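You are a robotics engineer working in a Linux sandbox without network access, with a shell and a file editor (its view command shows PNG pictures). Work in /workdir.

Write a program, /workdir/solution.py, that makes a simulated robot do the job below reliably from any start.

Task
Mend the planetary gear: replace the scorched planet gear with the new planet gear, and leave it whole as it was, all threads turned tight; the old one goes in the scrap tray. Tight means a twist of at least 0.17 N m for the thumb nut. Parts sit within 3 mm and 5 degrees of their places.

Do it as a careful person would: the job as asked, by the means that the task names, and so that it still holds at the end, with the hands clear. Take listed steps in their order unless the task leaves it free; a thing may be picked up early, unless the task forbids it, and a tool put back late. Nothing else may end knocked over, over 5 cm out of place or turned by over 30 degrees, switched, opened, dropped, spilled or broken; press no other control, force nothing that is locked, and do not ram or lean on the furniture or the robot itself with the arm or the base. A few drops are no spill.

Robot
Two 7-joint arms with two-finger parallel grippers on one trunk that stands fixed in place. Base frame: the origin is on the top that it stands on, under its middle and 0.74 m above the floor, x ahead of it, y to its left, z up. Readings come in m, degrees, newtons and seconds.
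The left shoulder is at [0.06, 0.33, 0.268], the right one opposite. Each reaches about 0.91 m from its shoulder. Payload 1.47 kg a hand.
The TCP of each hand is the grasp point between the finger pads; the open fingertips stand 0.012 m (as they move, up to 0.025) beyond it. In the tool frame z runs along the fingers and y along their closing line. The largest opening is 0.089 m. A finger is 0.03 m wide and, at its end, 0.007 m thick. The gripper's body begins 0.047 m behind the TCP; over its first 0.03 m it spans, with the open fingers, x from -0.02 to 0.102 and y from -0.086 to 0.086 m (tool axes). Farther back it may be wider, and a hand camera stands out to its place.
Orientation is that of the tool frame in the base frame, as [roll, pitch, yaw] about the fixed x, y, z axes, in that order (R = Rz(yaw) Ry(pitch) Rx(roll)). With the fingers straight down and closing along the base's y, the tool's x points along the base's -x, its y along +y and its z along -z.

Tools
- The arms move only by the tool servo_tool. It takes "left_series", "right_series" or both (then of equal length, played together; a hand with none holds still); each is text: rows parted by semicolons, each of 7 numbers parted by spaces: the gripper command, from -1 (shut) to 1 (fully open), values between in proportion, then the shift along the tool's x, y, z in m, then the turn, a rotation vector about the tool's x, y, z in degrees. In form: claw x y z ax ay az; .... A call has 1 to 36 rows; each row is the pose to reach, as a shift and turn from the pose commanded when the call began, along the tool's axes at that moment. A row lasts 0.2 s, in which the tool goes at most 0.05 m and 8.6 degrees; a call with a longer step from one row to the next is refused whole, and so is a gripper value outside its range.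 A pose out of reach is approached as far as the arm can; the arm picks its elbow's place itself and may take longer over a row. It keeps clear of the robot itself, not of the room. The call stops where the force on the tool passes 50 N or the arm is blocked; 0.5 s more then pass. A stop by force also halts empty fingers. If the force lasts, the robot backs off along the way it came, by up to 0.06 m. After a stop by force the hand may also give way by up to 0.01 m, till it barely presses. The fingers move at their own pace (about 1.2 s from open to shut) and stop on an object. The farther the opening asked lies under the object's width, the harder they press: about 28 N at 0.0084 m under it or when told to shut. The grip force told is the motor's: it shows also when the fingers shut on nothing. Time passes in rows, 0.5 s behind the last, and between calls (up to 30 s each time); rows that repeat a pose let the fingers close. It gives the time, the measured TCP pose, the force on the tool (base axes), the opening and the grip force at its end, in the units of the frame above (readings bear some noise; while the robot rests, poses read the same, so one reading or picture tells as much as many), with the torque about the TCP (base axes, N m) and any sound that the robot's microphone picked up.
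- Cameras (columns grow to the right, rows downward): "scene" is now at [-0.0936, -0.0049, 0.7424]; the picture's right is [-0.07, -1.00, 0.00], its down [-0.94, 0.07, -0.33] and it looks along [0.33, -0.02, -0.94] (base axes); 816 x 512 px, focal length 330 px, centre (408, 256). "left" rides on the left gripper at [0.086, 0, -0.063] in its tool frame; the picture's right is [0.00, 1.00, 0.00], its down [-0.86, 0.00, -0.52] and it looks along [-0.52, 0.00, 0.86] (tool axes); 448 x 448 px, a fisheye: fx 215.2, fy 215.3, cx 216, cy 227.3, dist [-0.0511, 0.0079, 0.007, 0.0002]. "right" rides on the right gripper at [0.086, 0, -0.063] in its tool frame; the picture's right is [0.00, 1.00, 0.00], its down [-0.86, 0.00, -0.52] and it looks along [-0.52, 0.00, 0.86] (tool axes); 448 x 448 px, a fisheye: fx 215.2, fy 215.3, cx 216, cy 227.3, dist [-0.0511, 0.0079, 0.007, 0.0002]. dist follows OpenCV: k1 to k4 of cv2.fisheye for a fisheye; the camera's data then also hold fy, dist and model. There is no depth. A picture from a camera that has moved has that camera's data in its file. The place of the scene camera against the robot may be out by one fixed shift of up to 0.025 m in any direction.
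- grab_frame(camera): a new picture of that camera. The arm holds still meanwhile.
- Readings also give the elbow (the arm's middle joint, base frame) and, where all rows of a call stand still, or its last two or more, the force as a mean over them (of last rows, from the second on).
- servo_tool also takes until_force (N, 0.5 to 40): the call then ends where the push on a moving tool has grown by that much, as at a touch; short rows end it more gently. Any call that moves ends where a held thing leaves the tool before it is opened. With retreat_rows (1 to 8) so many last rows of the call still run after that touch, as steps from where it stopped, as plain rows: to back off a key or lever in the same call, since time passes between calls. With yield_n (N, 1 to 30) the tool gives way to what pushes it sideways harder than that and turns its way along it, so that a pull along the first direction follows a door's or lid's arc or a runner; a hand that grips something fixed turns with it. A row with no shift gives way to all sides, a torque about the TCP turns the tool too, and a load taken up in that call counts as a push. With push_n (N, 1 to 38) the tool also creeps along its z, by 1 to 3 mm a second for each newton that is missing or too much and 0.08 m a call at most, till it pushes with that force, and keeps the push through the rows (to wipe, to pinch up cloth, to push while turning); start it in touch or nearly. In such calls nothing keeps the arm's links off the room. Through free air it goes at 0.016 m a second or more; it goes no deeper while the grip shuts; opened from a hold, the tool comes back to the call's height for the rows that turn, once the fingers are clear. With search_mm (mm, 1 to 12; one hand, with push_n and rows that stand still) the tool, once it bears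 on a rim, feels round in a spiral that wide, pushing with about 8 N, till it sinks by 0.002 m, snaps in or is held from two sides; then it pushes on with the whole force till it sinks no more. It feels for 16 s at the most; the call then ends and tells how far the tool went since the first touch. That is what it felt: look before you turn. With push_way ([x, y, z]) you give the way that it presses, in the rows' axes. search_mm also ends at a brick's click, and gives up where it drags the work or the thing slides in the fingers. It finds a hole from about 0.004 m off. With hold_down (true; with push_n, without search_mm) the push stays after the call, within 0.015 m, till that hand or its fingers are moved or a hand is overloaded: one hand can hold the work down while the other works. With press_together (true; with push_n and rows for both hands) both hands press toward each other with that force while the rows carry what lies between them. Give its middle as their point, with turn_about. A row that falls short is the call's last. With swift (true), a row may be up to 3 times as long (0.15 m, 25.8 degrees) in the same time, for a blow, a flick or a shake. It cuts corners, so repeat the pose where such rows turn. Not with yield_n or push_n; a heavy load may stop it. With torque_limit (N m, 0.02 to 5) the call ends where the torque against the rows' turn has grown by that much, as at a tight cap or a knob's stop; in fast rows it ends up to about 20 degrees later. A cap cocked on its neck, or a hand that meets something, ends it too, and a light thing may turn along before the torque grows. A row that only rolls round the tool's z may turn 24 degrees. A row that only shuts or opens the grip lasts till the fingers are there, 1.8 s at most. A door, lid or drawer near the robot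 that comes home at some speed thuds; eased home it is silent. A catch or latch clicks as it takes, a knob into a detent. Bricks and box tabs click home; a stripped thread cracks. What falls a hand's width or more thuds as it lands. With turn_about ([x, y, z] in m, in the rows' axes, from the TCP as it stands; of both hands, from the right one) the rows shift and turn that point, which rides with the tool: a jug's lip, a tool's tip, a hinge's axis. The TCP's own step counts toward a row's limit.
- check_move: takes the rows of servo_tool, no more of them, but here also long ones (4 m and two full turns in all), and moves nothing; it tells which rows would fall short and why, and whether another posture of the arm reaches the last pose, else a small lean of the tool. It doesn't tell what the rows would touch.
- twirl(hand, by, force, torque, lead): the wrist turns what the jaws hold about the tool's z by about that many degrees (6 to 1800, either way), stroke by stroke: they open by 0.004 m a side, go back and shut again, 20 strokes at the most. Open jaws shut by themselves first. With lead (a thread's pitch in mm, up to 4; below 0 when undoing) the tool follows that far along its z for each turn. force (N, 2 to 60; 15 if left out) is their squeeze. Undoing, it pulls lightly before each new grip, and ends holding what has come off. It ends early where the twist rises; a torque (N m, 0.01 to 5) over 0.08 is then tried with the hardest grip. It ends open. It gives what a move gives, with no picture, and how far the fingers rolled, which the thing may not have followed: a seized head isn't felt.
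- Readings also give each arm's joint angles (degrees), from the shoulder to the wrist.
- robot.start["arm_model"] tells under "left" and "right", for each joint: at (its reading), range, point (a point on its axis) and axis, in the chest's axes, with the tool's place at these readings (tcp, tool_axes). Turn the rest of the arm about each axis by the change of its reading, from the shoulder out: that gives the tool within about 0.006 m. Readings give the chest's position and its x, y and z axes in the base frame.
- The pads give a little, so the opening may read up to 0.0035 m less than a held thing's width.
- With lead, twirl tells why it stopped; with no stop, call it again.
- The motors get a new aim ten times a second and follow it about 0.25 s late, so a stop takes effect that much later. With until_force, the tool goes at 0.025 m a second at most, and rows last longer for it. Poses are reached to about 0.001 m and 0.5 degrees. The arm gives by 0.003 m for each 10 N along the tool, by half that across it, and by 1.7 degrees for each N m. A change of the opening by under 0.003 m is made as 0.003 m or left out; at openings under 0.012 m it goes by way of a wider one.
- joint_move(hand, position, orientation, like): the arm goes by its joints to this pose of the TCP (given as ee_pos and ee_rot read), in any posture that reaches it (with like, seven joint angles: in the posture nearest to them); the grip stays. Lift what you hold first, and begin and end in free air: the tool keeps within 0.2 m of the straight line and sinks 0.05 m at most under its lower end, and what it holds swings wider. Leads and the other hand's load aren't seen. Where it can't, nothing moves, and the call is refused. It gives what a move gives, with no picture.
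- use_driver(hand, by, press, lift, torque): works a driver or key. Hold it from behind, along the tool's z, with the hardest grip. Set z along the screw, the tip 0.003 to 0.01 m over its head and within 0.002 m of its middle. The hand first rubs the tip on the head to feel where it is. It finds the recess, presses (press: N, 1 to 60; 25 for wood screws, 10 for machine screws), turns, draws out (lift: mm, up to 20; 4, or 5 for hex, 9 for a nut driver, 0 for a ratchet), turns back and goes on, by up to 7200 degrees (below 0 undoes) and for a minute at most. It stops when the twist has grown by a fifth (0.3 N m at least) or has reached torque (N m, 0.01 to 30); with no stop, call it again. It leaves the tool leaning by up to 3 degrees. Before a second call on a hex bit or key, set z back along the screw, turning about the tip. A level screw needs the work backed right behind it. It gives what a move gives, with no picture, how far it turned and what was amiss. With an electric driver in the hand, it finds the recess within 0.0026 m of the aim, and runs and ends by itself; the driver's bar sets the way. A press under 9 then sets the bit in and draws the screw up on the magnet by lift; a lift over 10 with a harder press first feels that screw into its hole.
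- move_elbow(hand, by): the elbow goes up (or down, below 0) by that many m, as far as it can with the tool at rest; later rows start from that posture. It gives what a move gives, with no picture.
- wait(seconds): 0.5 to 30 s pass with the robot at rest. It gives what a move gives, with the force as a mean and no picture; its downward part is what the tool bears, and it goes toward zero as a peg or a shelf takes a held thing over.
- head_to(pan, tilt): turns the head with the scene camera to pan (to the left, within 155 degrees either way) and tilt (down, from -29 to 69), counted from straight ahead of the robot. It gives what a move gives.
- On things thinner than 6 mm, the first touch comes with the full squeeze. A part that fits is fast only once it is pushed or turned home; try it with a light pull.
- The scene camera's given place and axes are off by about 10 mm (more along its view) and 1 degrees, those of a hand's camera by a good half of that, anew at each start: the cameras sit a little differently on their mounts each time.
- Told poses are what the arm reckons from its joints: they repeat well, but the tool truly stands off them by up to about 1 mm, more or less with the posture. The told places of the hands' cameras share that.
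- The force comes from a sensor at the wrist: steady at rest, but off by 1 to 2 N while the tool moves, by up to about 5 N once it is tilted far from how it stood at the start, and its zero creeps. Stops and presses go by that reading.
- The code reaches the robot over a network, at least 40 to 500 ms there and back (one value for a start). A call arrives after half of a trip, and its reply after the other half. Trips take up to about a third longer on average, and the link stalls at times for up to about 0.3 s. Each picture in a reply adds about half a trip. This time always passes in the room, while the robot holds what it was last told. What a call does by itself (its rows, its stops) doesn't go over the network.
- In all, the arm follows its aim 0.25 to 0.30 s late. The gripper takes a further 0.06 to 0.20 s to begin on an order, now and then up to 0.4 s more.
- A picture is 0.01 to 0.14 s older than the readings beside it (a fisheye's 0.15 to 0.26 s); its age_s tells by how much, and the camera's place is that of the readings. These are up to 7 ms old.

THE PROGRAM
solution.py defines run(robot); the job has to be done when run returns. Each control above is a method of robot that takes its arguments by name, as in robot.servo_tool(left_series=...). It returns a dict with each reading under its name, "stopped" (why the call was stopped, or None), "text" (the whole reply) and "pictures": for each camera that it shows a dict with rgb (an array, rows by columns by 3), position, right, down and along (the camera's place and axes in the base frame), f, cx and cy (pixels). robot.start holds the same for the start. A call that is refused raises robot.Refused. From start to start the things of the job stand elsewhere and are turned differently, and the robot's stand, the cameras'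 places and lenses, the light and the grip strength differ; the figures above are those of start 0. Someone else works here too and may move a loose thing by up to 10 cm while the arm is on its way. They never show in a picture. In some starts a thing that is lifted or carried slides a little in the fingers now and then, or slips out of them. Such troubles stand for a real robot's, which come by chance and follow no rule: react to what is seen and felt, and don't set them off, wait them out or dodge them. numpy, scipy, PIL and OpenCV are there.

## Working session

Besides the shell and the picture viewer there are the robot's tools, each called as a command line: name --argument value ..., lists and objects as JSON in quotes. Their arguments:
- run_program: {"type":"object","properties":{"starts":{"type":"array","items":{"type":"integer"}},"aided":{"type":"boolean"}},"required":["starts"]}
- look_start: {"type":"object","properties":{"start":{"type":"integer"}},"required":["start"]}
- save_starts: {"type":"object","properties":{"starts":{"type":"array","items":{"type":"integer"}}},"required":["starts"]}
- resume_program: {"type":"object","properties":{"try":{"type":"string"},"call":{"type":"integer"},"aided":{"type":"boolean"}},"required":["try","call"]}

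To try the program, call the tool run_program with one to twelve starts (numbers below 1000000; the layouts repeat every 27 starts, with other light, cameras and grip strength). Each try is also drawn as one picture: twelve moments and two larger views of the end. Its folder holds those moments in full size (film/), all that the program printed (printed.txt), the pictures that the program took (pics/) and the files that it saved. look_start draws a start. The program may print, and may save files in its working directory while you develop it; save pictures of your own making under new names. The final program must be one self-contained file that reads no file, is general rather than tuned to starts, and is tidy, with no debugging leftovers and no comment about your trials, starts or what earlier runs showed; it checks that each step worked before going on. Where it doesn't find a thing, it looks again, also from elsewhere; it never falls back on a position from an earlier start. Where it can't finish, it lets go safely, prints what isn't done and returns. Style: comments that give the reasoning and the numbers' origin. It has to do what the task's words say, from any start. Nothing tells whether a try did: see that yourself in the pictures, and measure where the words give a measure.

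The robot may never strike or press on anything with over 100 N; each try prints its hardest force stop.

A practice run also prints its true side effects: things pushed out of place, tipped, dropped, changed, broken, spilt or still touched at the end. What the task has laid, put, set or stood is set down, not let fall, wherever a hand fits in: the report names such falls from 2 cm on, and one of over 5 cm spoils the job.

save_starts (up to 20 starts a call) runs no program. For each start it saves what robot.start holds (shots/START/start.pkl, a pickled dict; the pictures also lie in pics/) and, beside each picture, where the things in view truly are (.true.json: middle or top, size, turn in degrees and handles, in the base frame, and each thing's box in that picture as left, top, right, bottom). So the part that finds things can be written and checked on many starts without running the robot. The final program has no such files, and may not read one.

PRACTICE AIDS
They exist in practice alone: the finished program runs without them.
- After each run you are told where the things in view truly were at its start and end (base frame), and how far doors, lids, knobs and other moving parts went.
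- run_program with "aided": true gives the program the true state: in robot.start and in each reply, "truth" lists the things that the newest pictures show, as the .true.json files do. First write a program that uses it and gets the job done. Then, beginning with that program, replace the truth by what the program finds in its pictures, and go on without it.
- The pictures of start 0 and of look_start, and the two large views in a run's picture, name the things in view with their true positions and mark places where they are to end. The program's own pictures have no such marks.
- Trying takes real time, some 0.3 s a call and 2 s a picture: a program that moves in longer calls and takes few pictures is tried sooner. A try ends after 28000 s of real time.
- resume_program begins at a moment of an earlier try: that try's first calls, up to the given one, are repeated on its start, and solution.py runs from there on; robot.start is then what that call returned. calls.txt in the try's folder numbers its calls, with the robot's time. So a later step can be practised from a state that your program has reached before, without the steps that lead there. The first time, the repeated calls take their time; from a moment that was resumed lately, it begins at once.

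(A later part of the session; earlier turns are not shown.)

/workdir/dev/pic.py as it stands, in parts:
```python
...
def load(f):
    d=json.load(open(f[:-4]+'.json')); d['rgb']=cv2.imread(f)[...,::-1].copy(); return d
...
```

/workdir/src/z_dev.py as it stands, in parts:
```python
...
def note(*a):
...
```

View /tmp/s159.png

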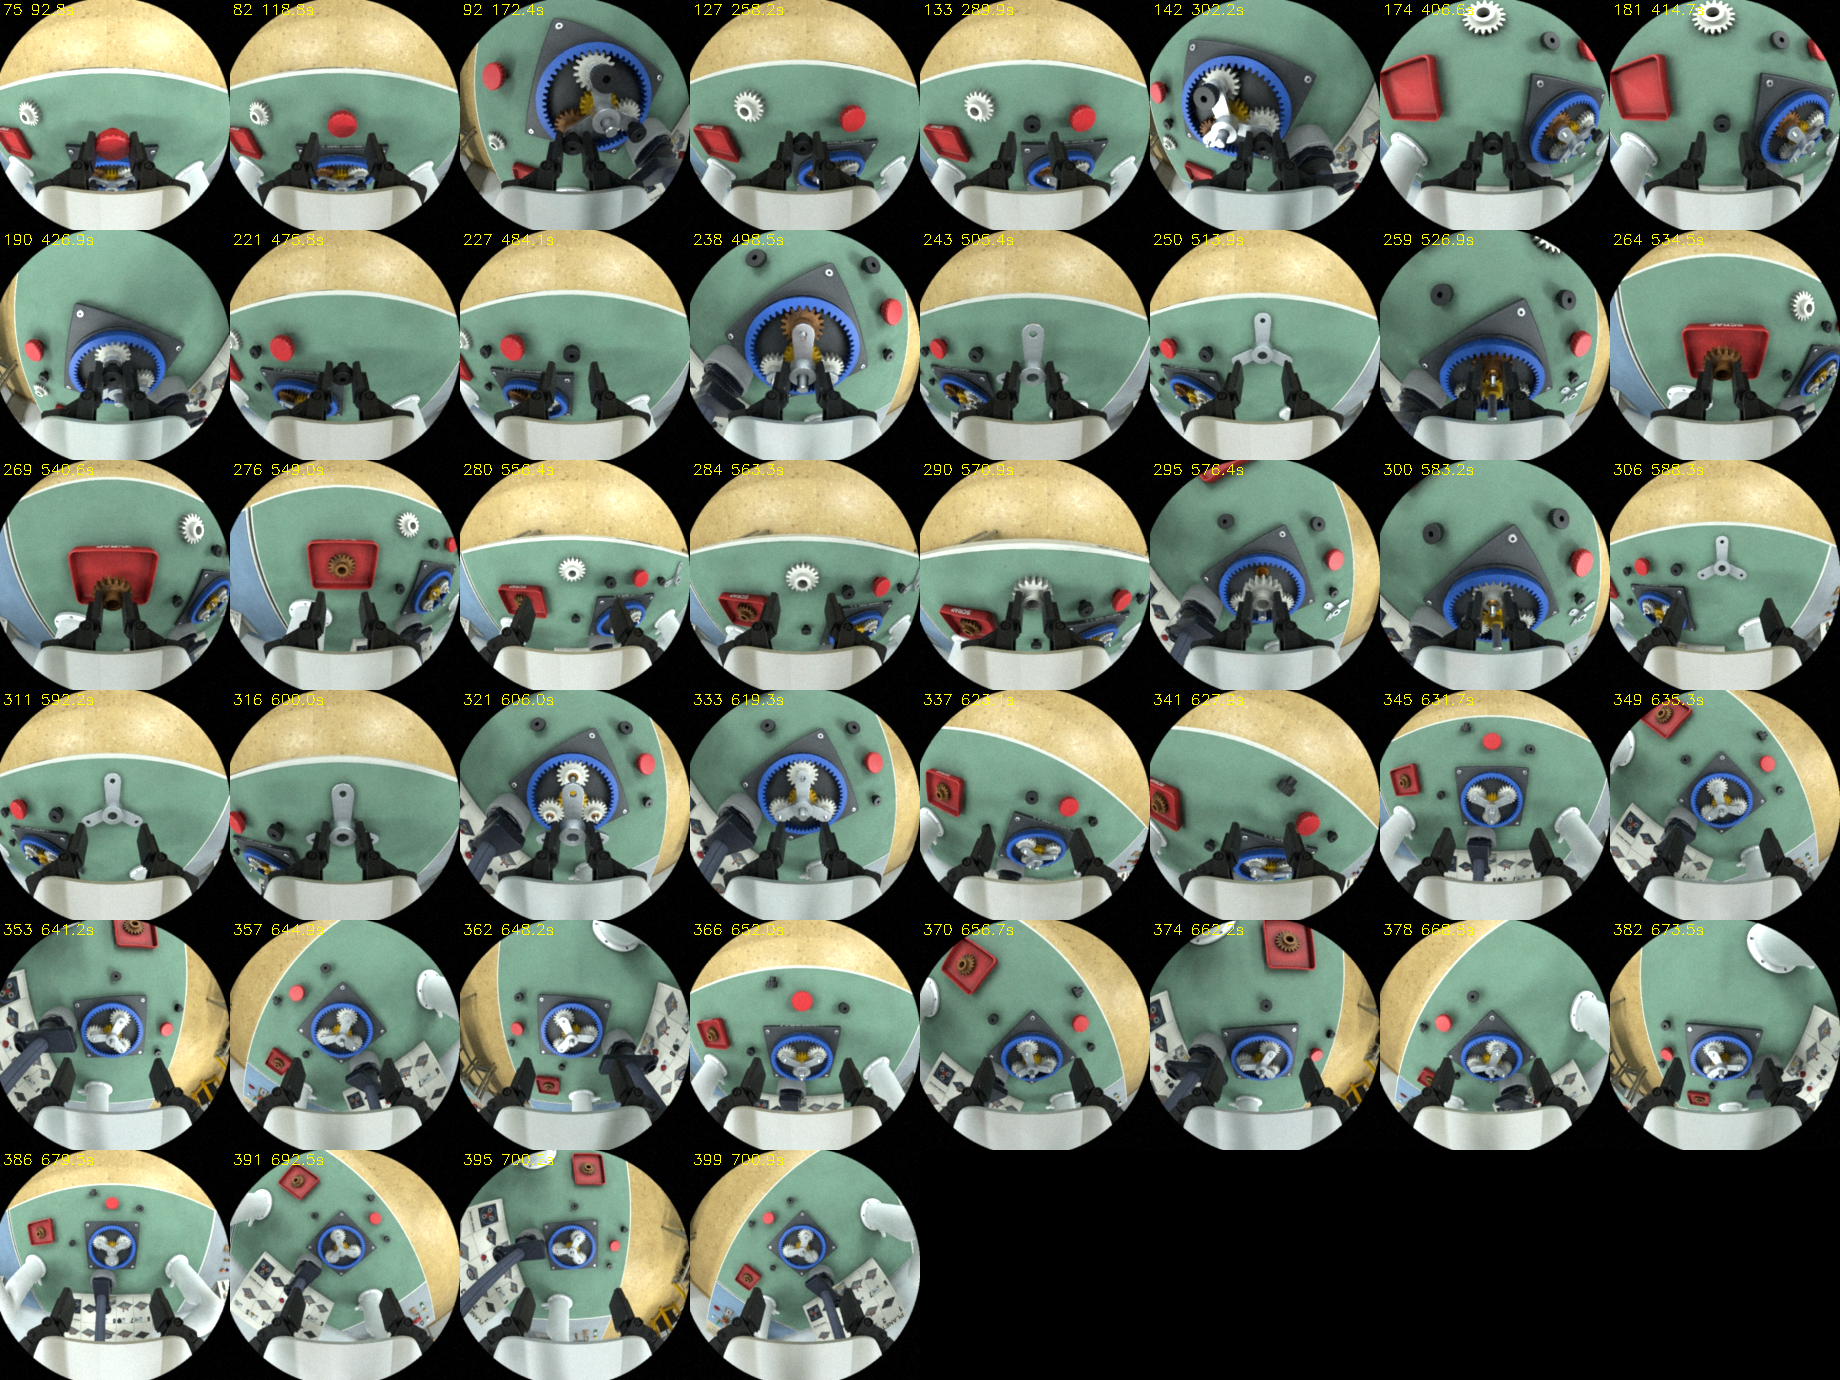

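View /tmp/s154.png

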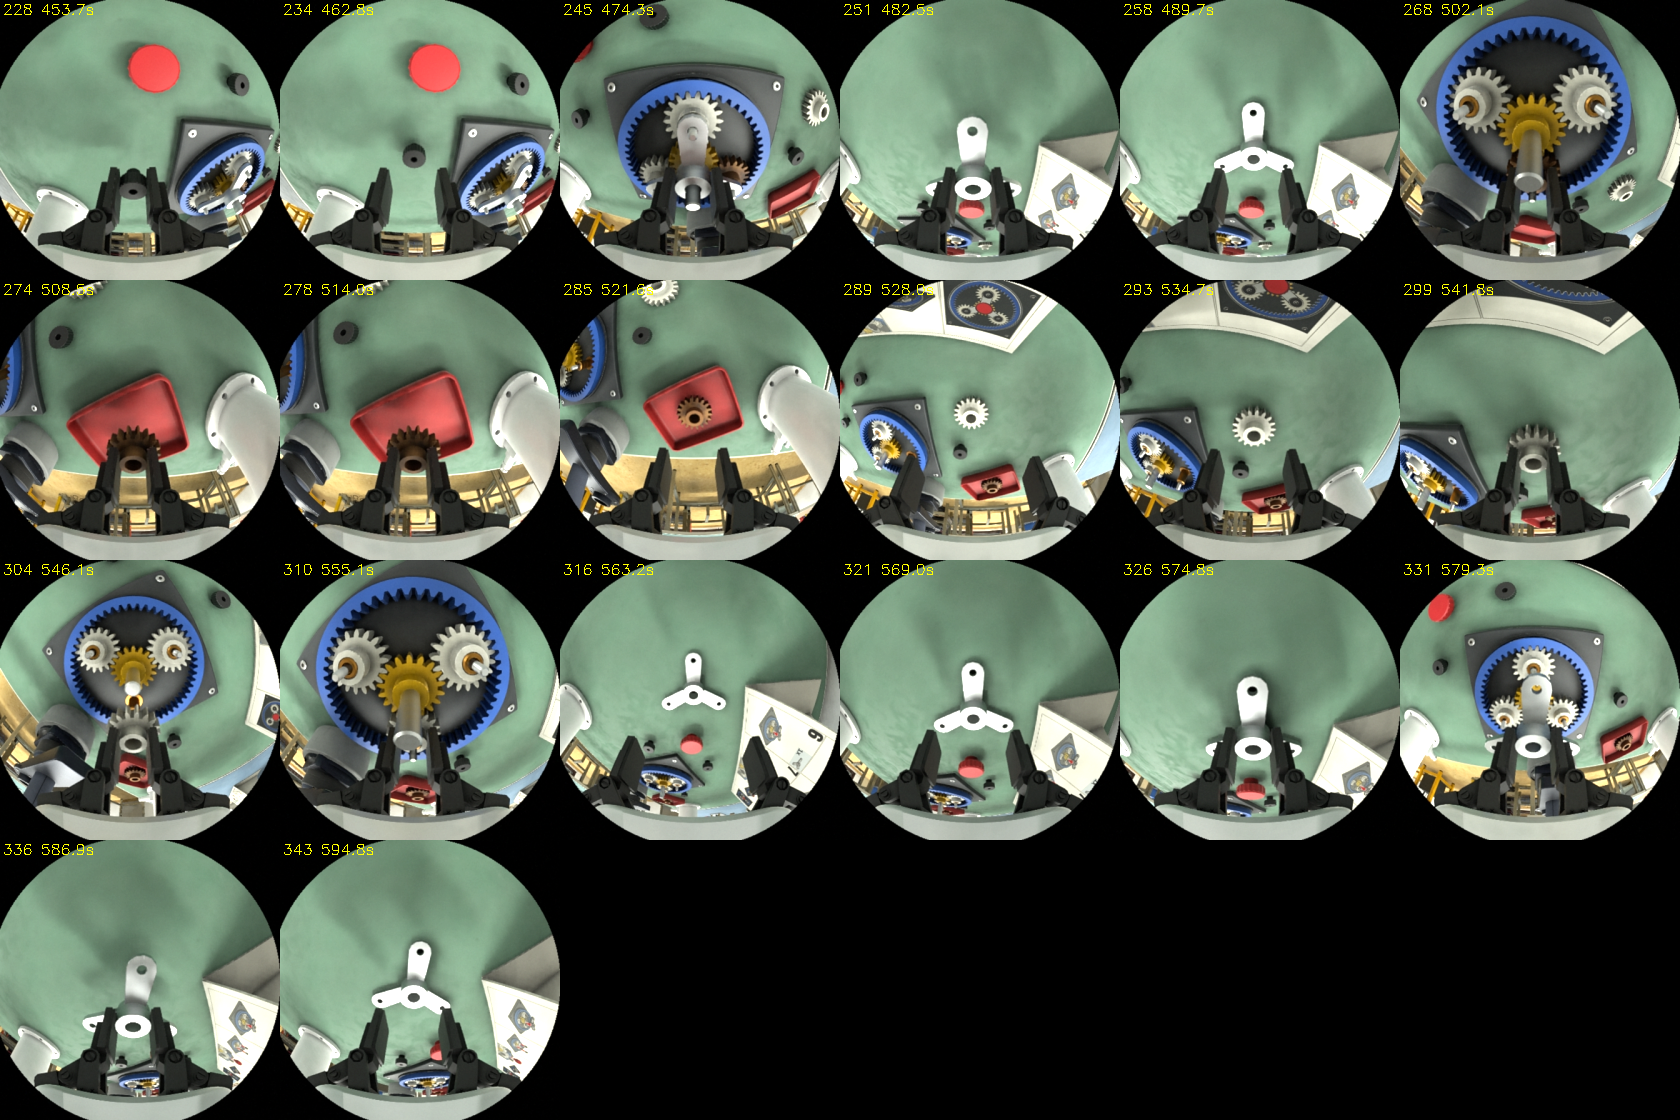

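```bash
cd /workdir; python - <<'E'
import glob,os,json,cv2,numpy as np
def sheet(run,lo,hi,out,cols=7,size=260):
    t={int(l.split()[0]):l.split()[1] for l in open(f'runs/{run}/calls.txt') if l[0].isdigit()}
    fs=[f for f in sorted(glob.glob(f'runs/{run}/pics/*.png')) if lo<=int(os.path.basename(f)[:3])<=hi and 'scene' not in f]
    ims=[]
    for f in fs:
        im=cv2.resize(cv2.imread(f),(size,size),interpolation=cv2.INTER_AREA); n=int(os.path.basename(f)[:3])
        im=cv2.convertScaleAbs(im,alpha=1.4)
        cv2.putText(im,f'{n} {t.get(n)}s',(2,14),0,0.5,(0,255,255),1); ims.append(im)
    while len(ims)%cols: ims.append(np.zeros_like(ims[0]))
    cv2.imwrite(out,np.vstack([np.hstack(ims[k:k+cols]) for k in range(0,len(ims),cols)])); print(out,len(fs))
sheet('056_start158',60,700,'/tmp/s158.png',10,185)
sheet('056_start159',400,560,'/tmp/s159b.png',8,230)
for n,(u,v) in ((337,(1033-920,803-690)),(341,(1287-1150,785-690))):
    d=json.load(open(f'runs/056_start159/pics/{n}_right.json'))
    K=np.array([[d['f'],0,d['cx']],[0,d['fy'],d['cy']],[0,0,1.]])
    x,y=cv2.fisheye.undistortPoints(np.array([[[u*448/230,v*448/230]]]),K,np.array(d['dist'],float))[0,0]
    r=x*np.array(d['right'])+y*np.array(d['down'])+np.array(d['along']); p=np.array(d['position'])
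    print(n,'camera z %.3f'%p[2],'nut',(p+r*(0.013-p[2])/r[2]).round(3))
E
```

```text
/tmp/s158.png 55
/tmp/s159b.png 17
337 camera z 0.188 nut [0.277 0.029 0.013]
341 camera z 0.136 nut [0.337 0.025 0.013]
```

View /tmp/s158.png

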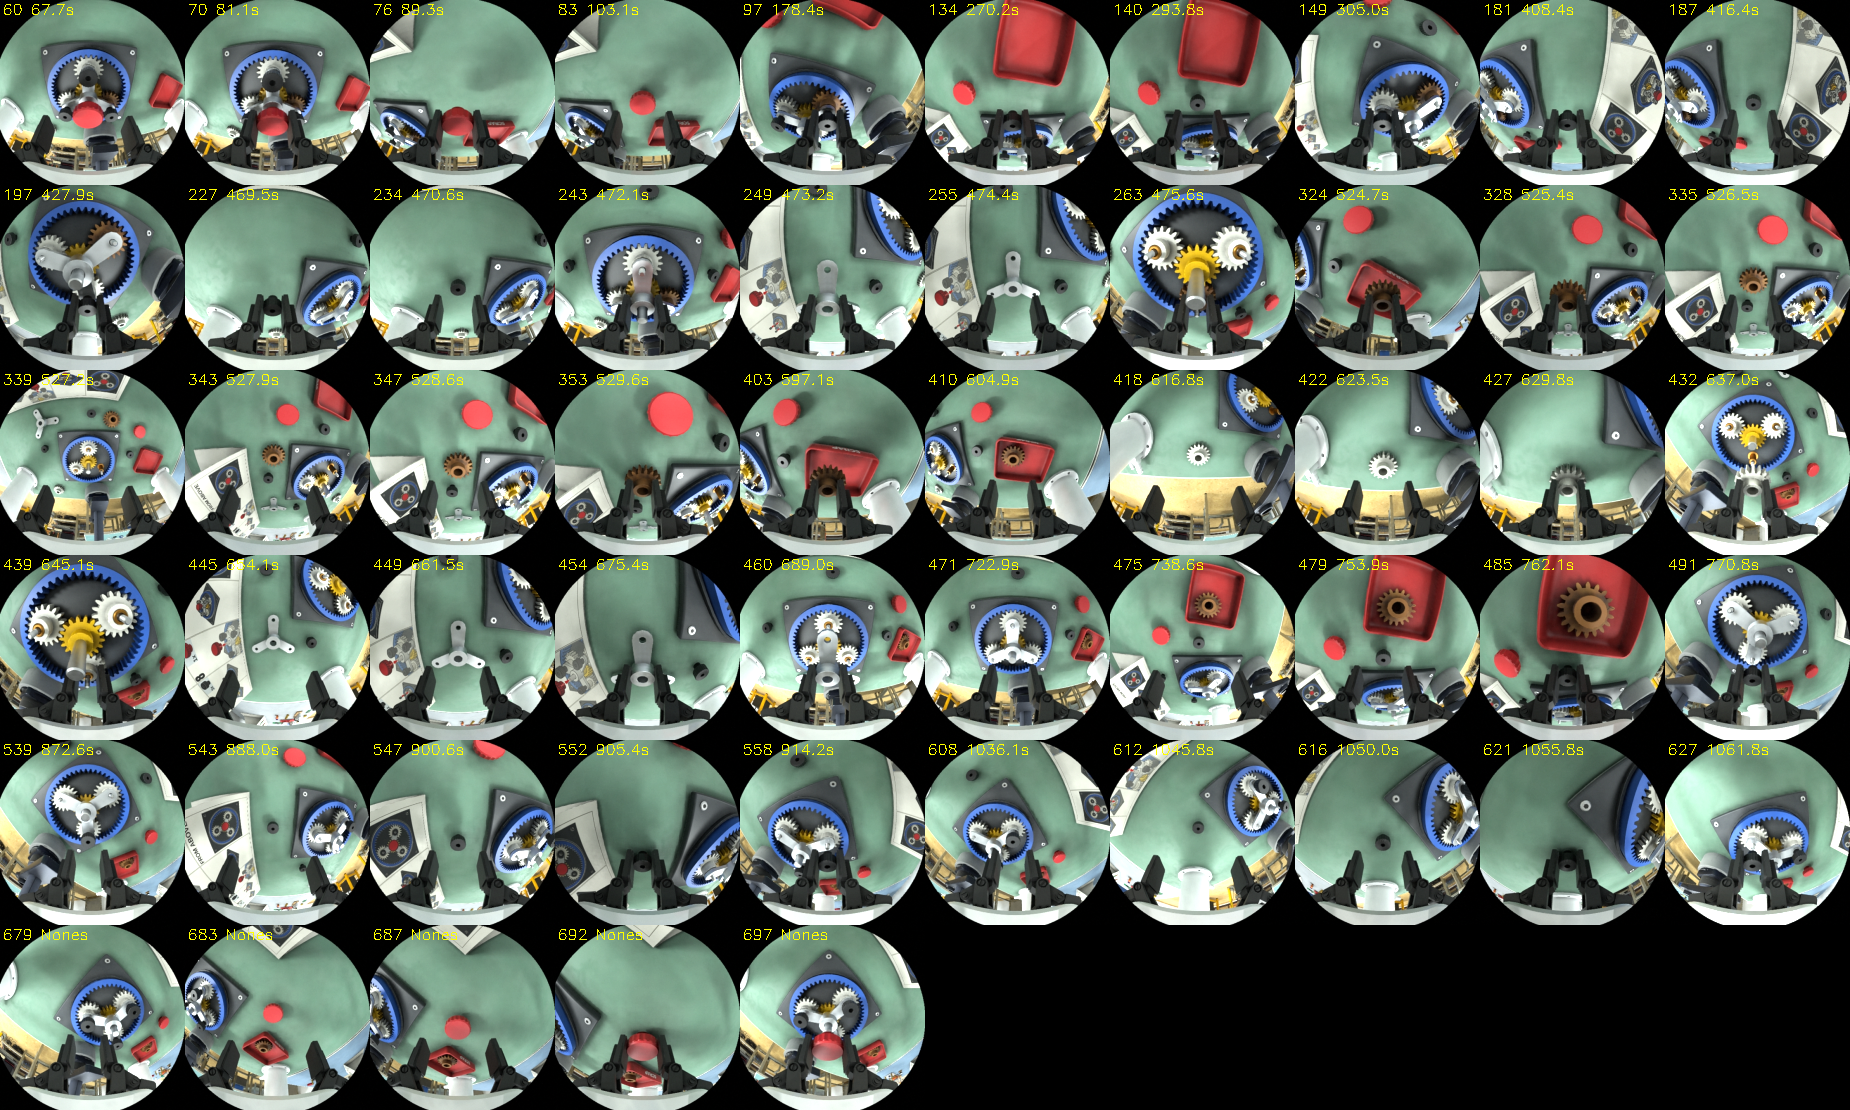

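View /tmp/s159b.png

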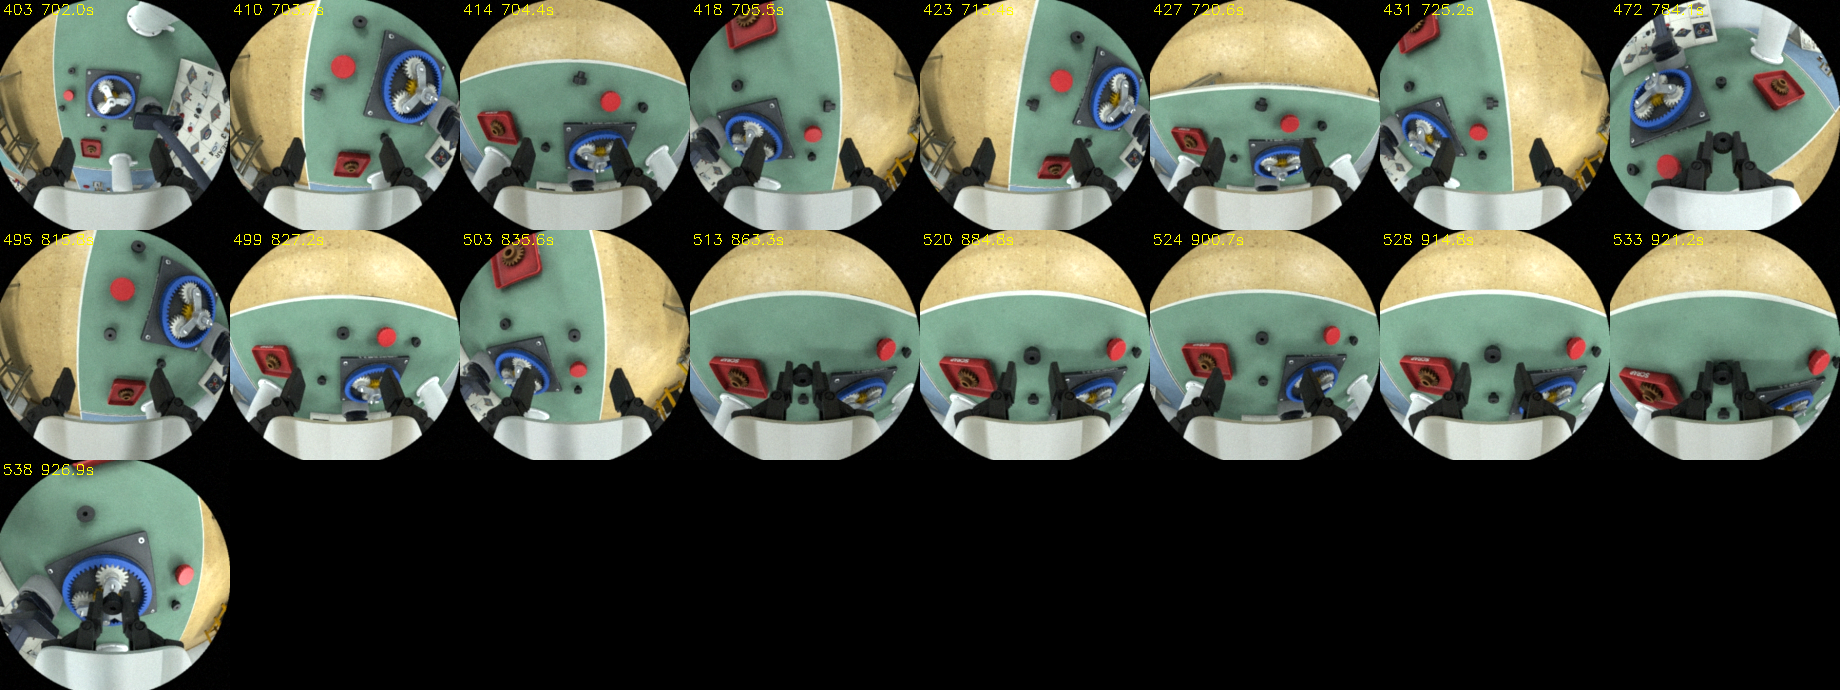

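```bash
cd /workdir; cmp solution.py runs/056_start178/solution.py && echo "identical to the tested file"; grep -c "note(" solution.py
```

```text
identical to the tested file
0
```

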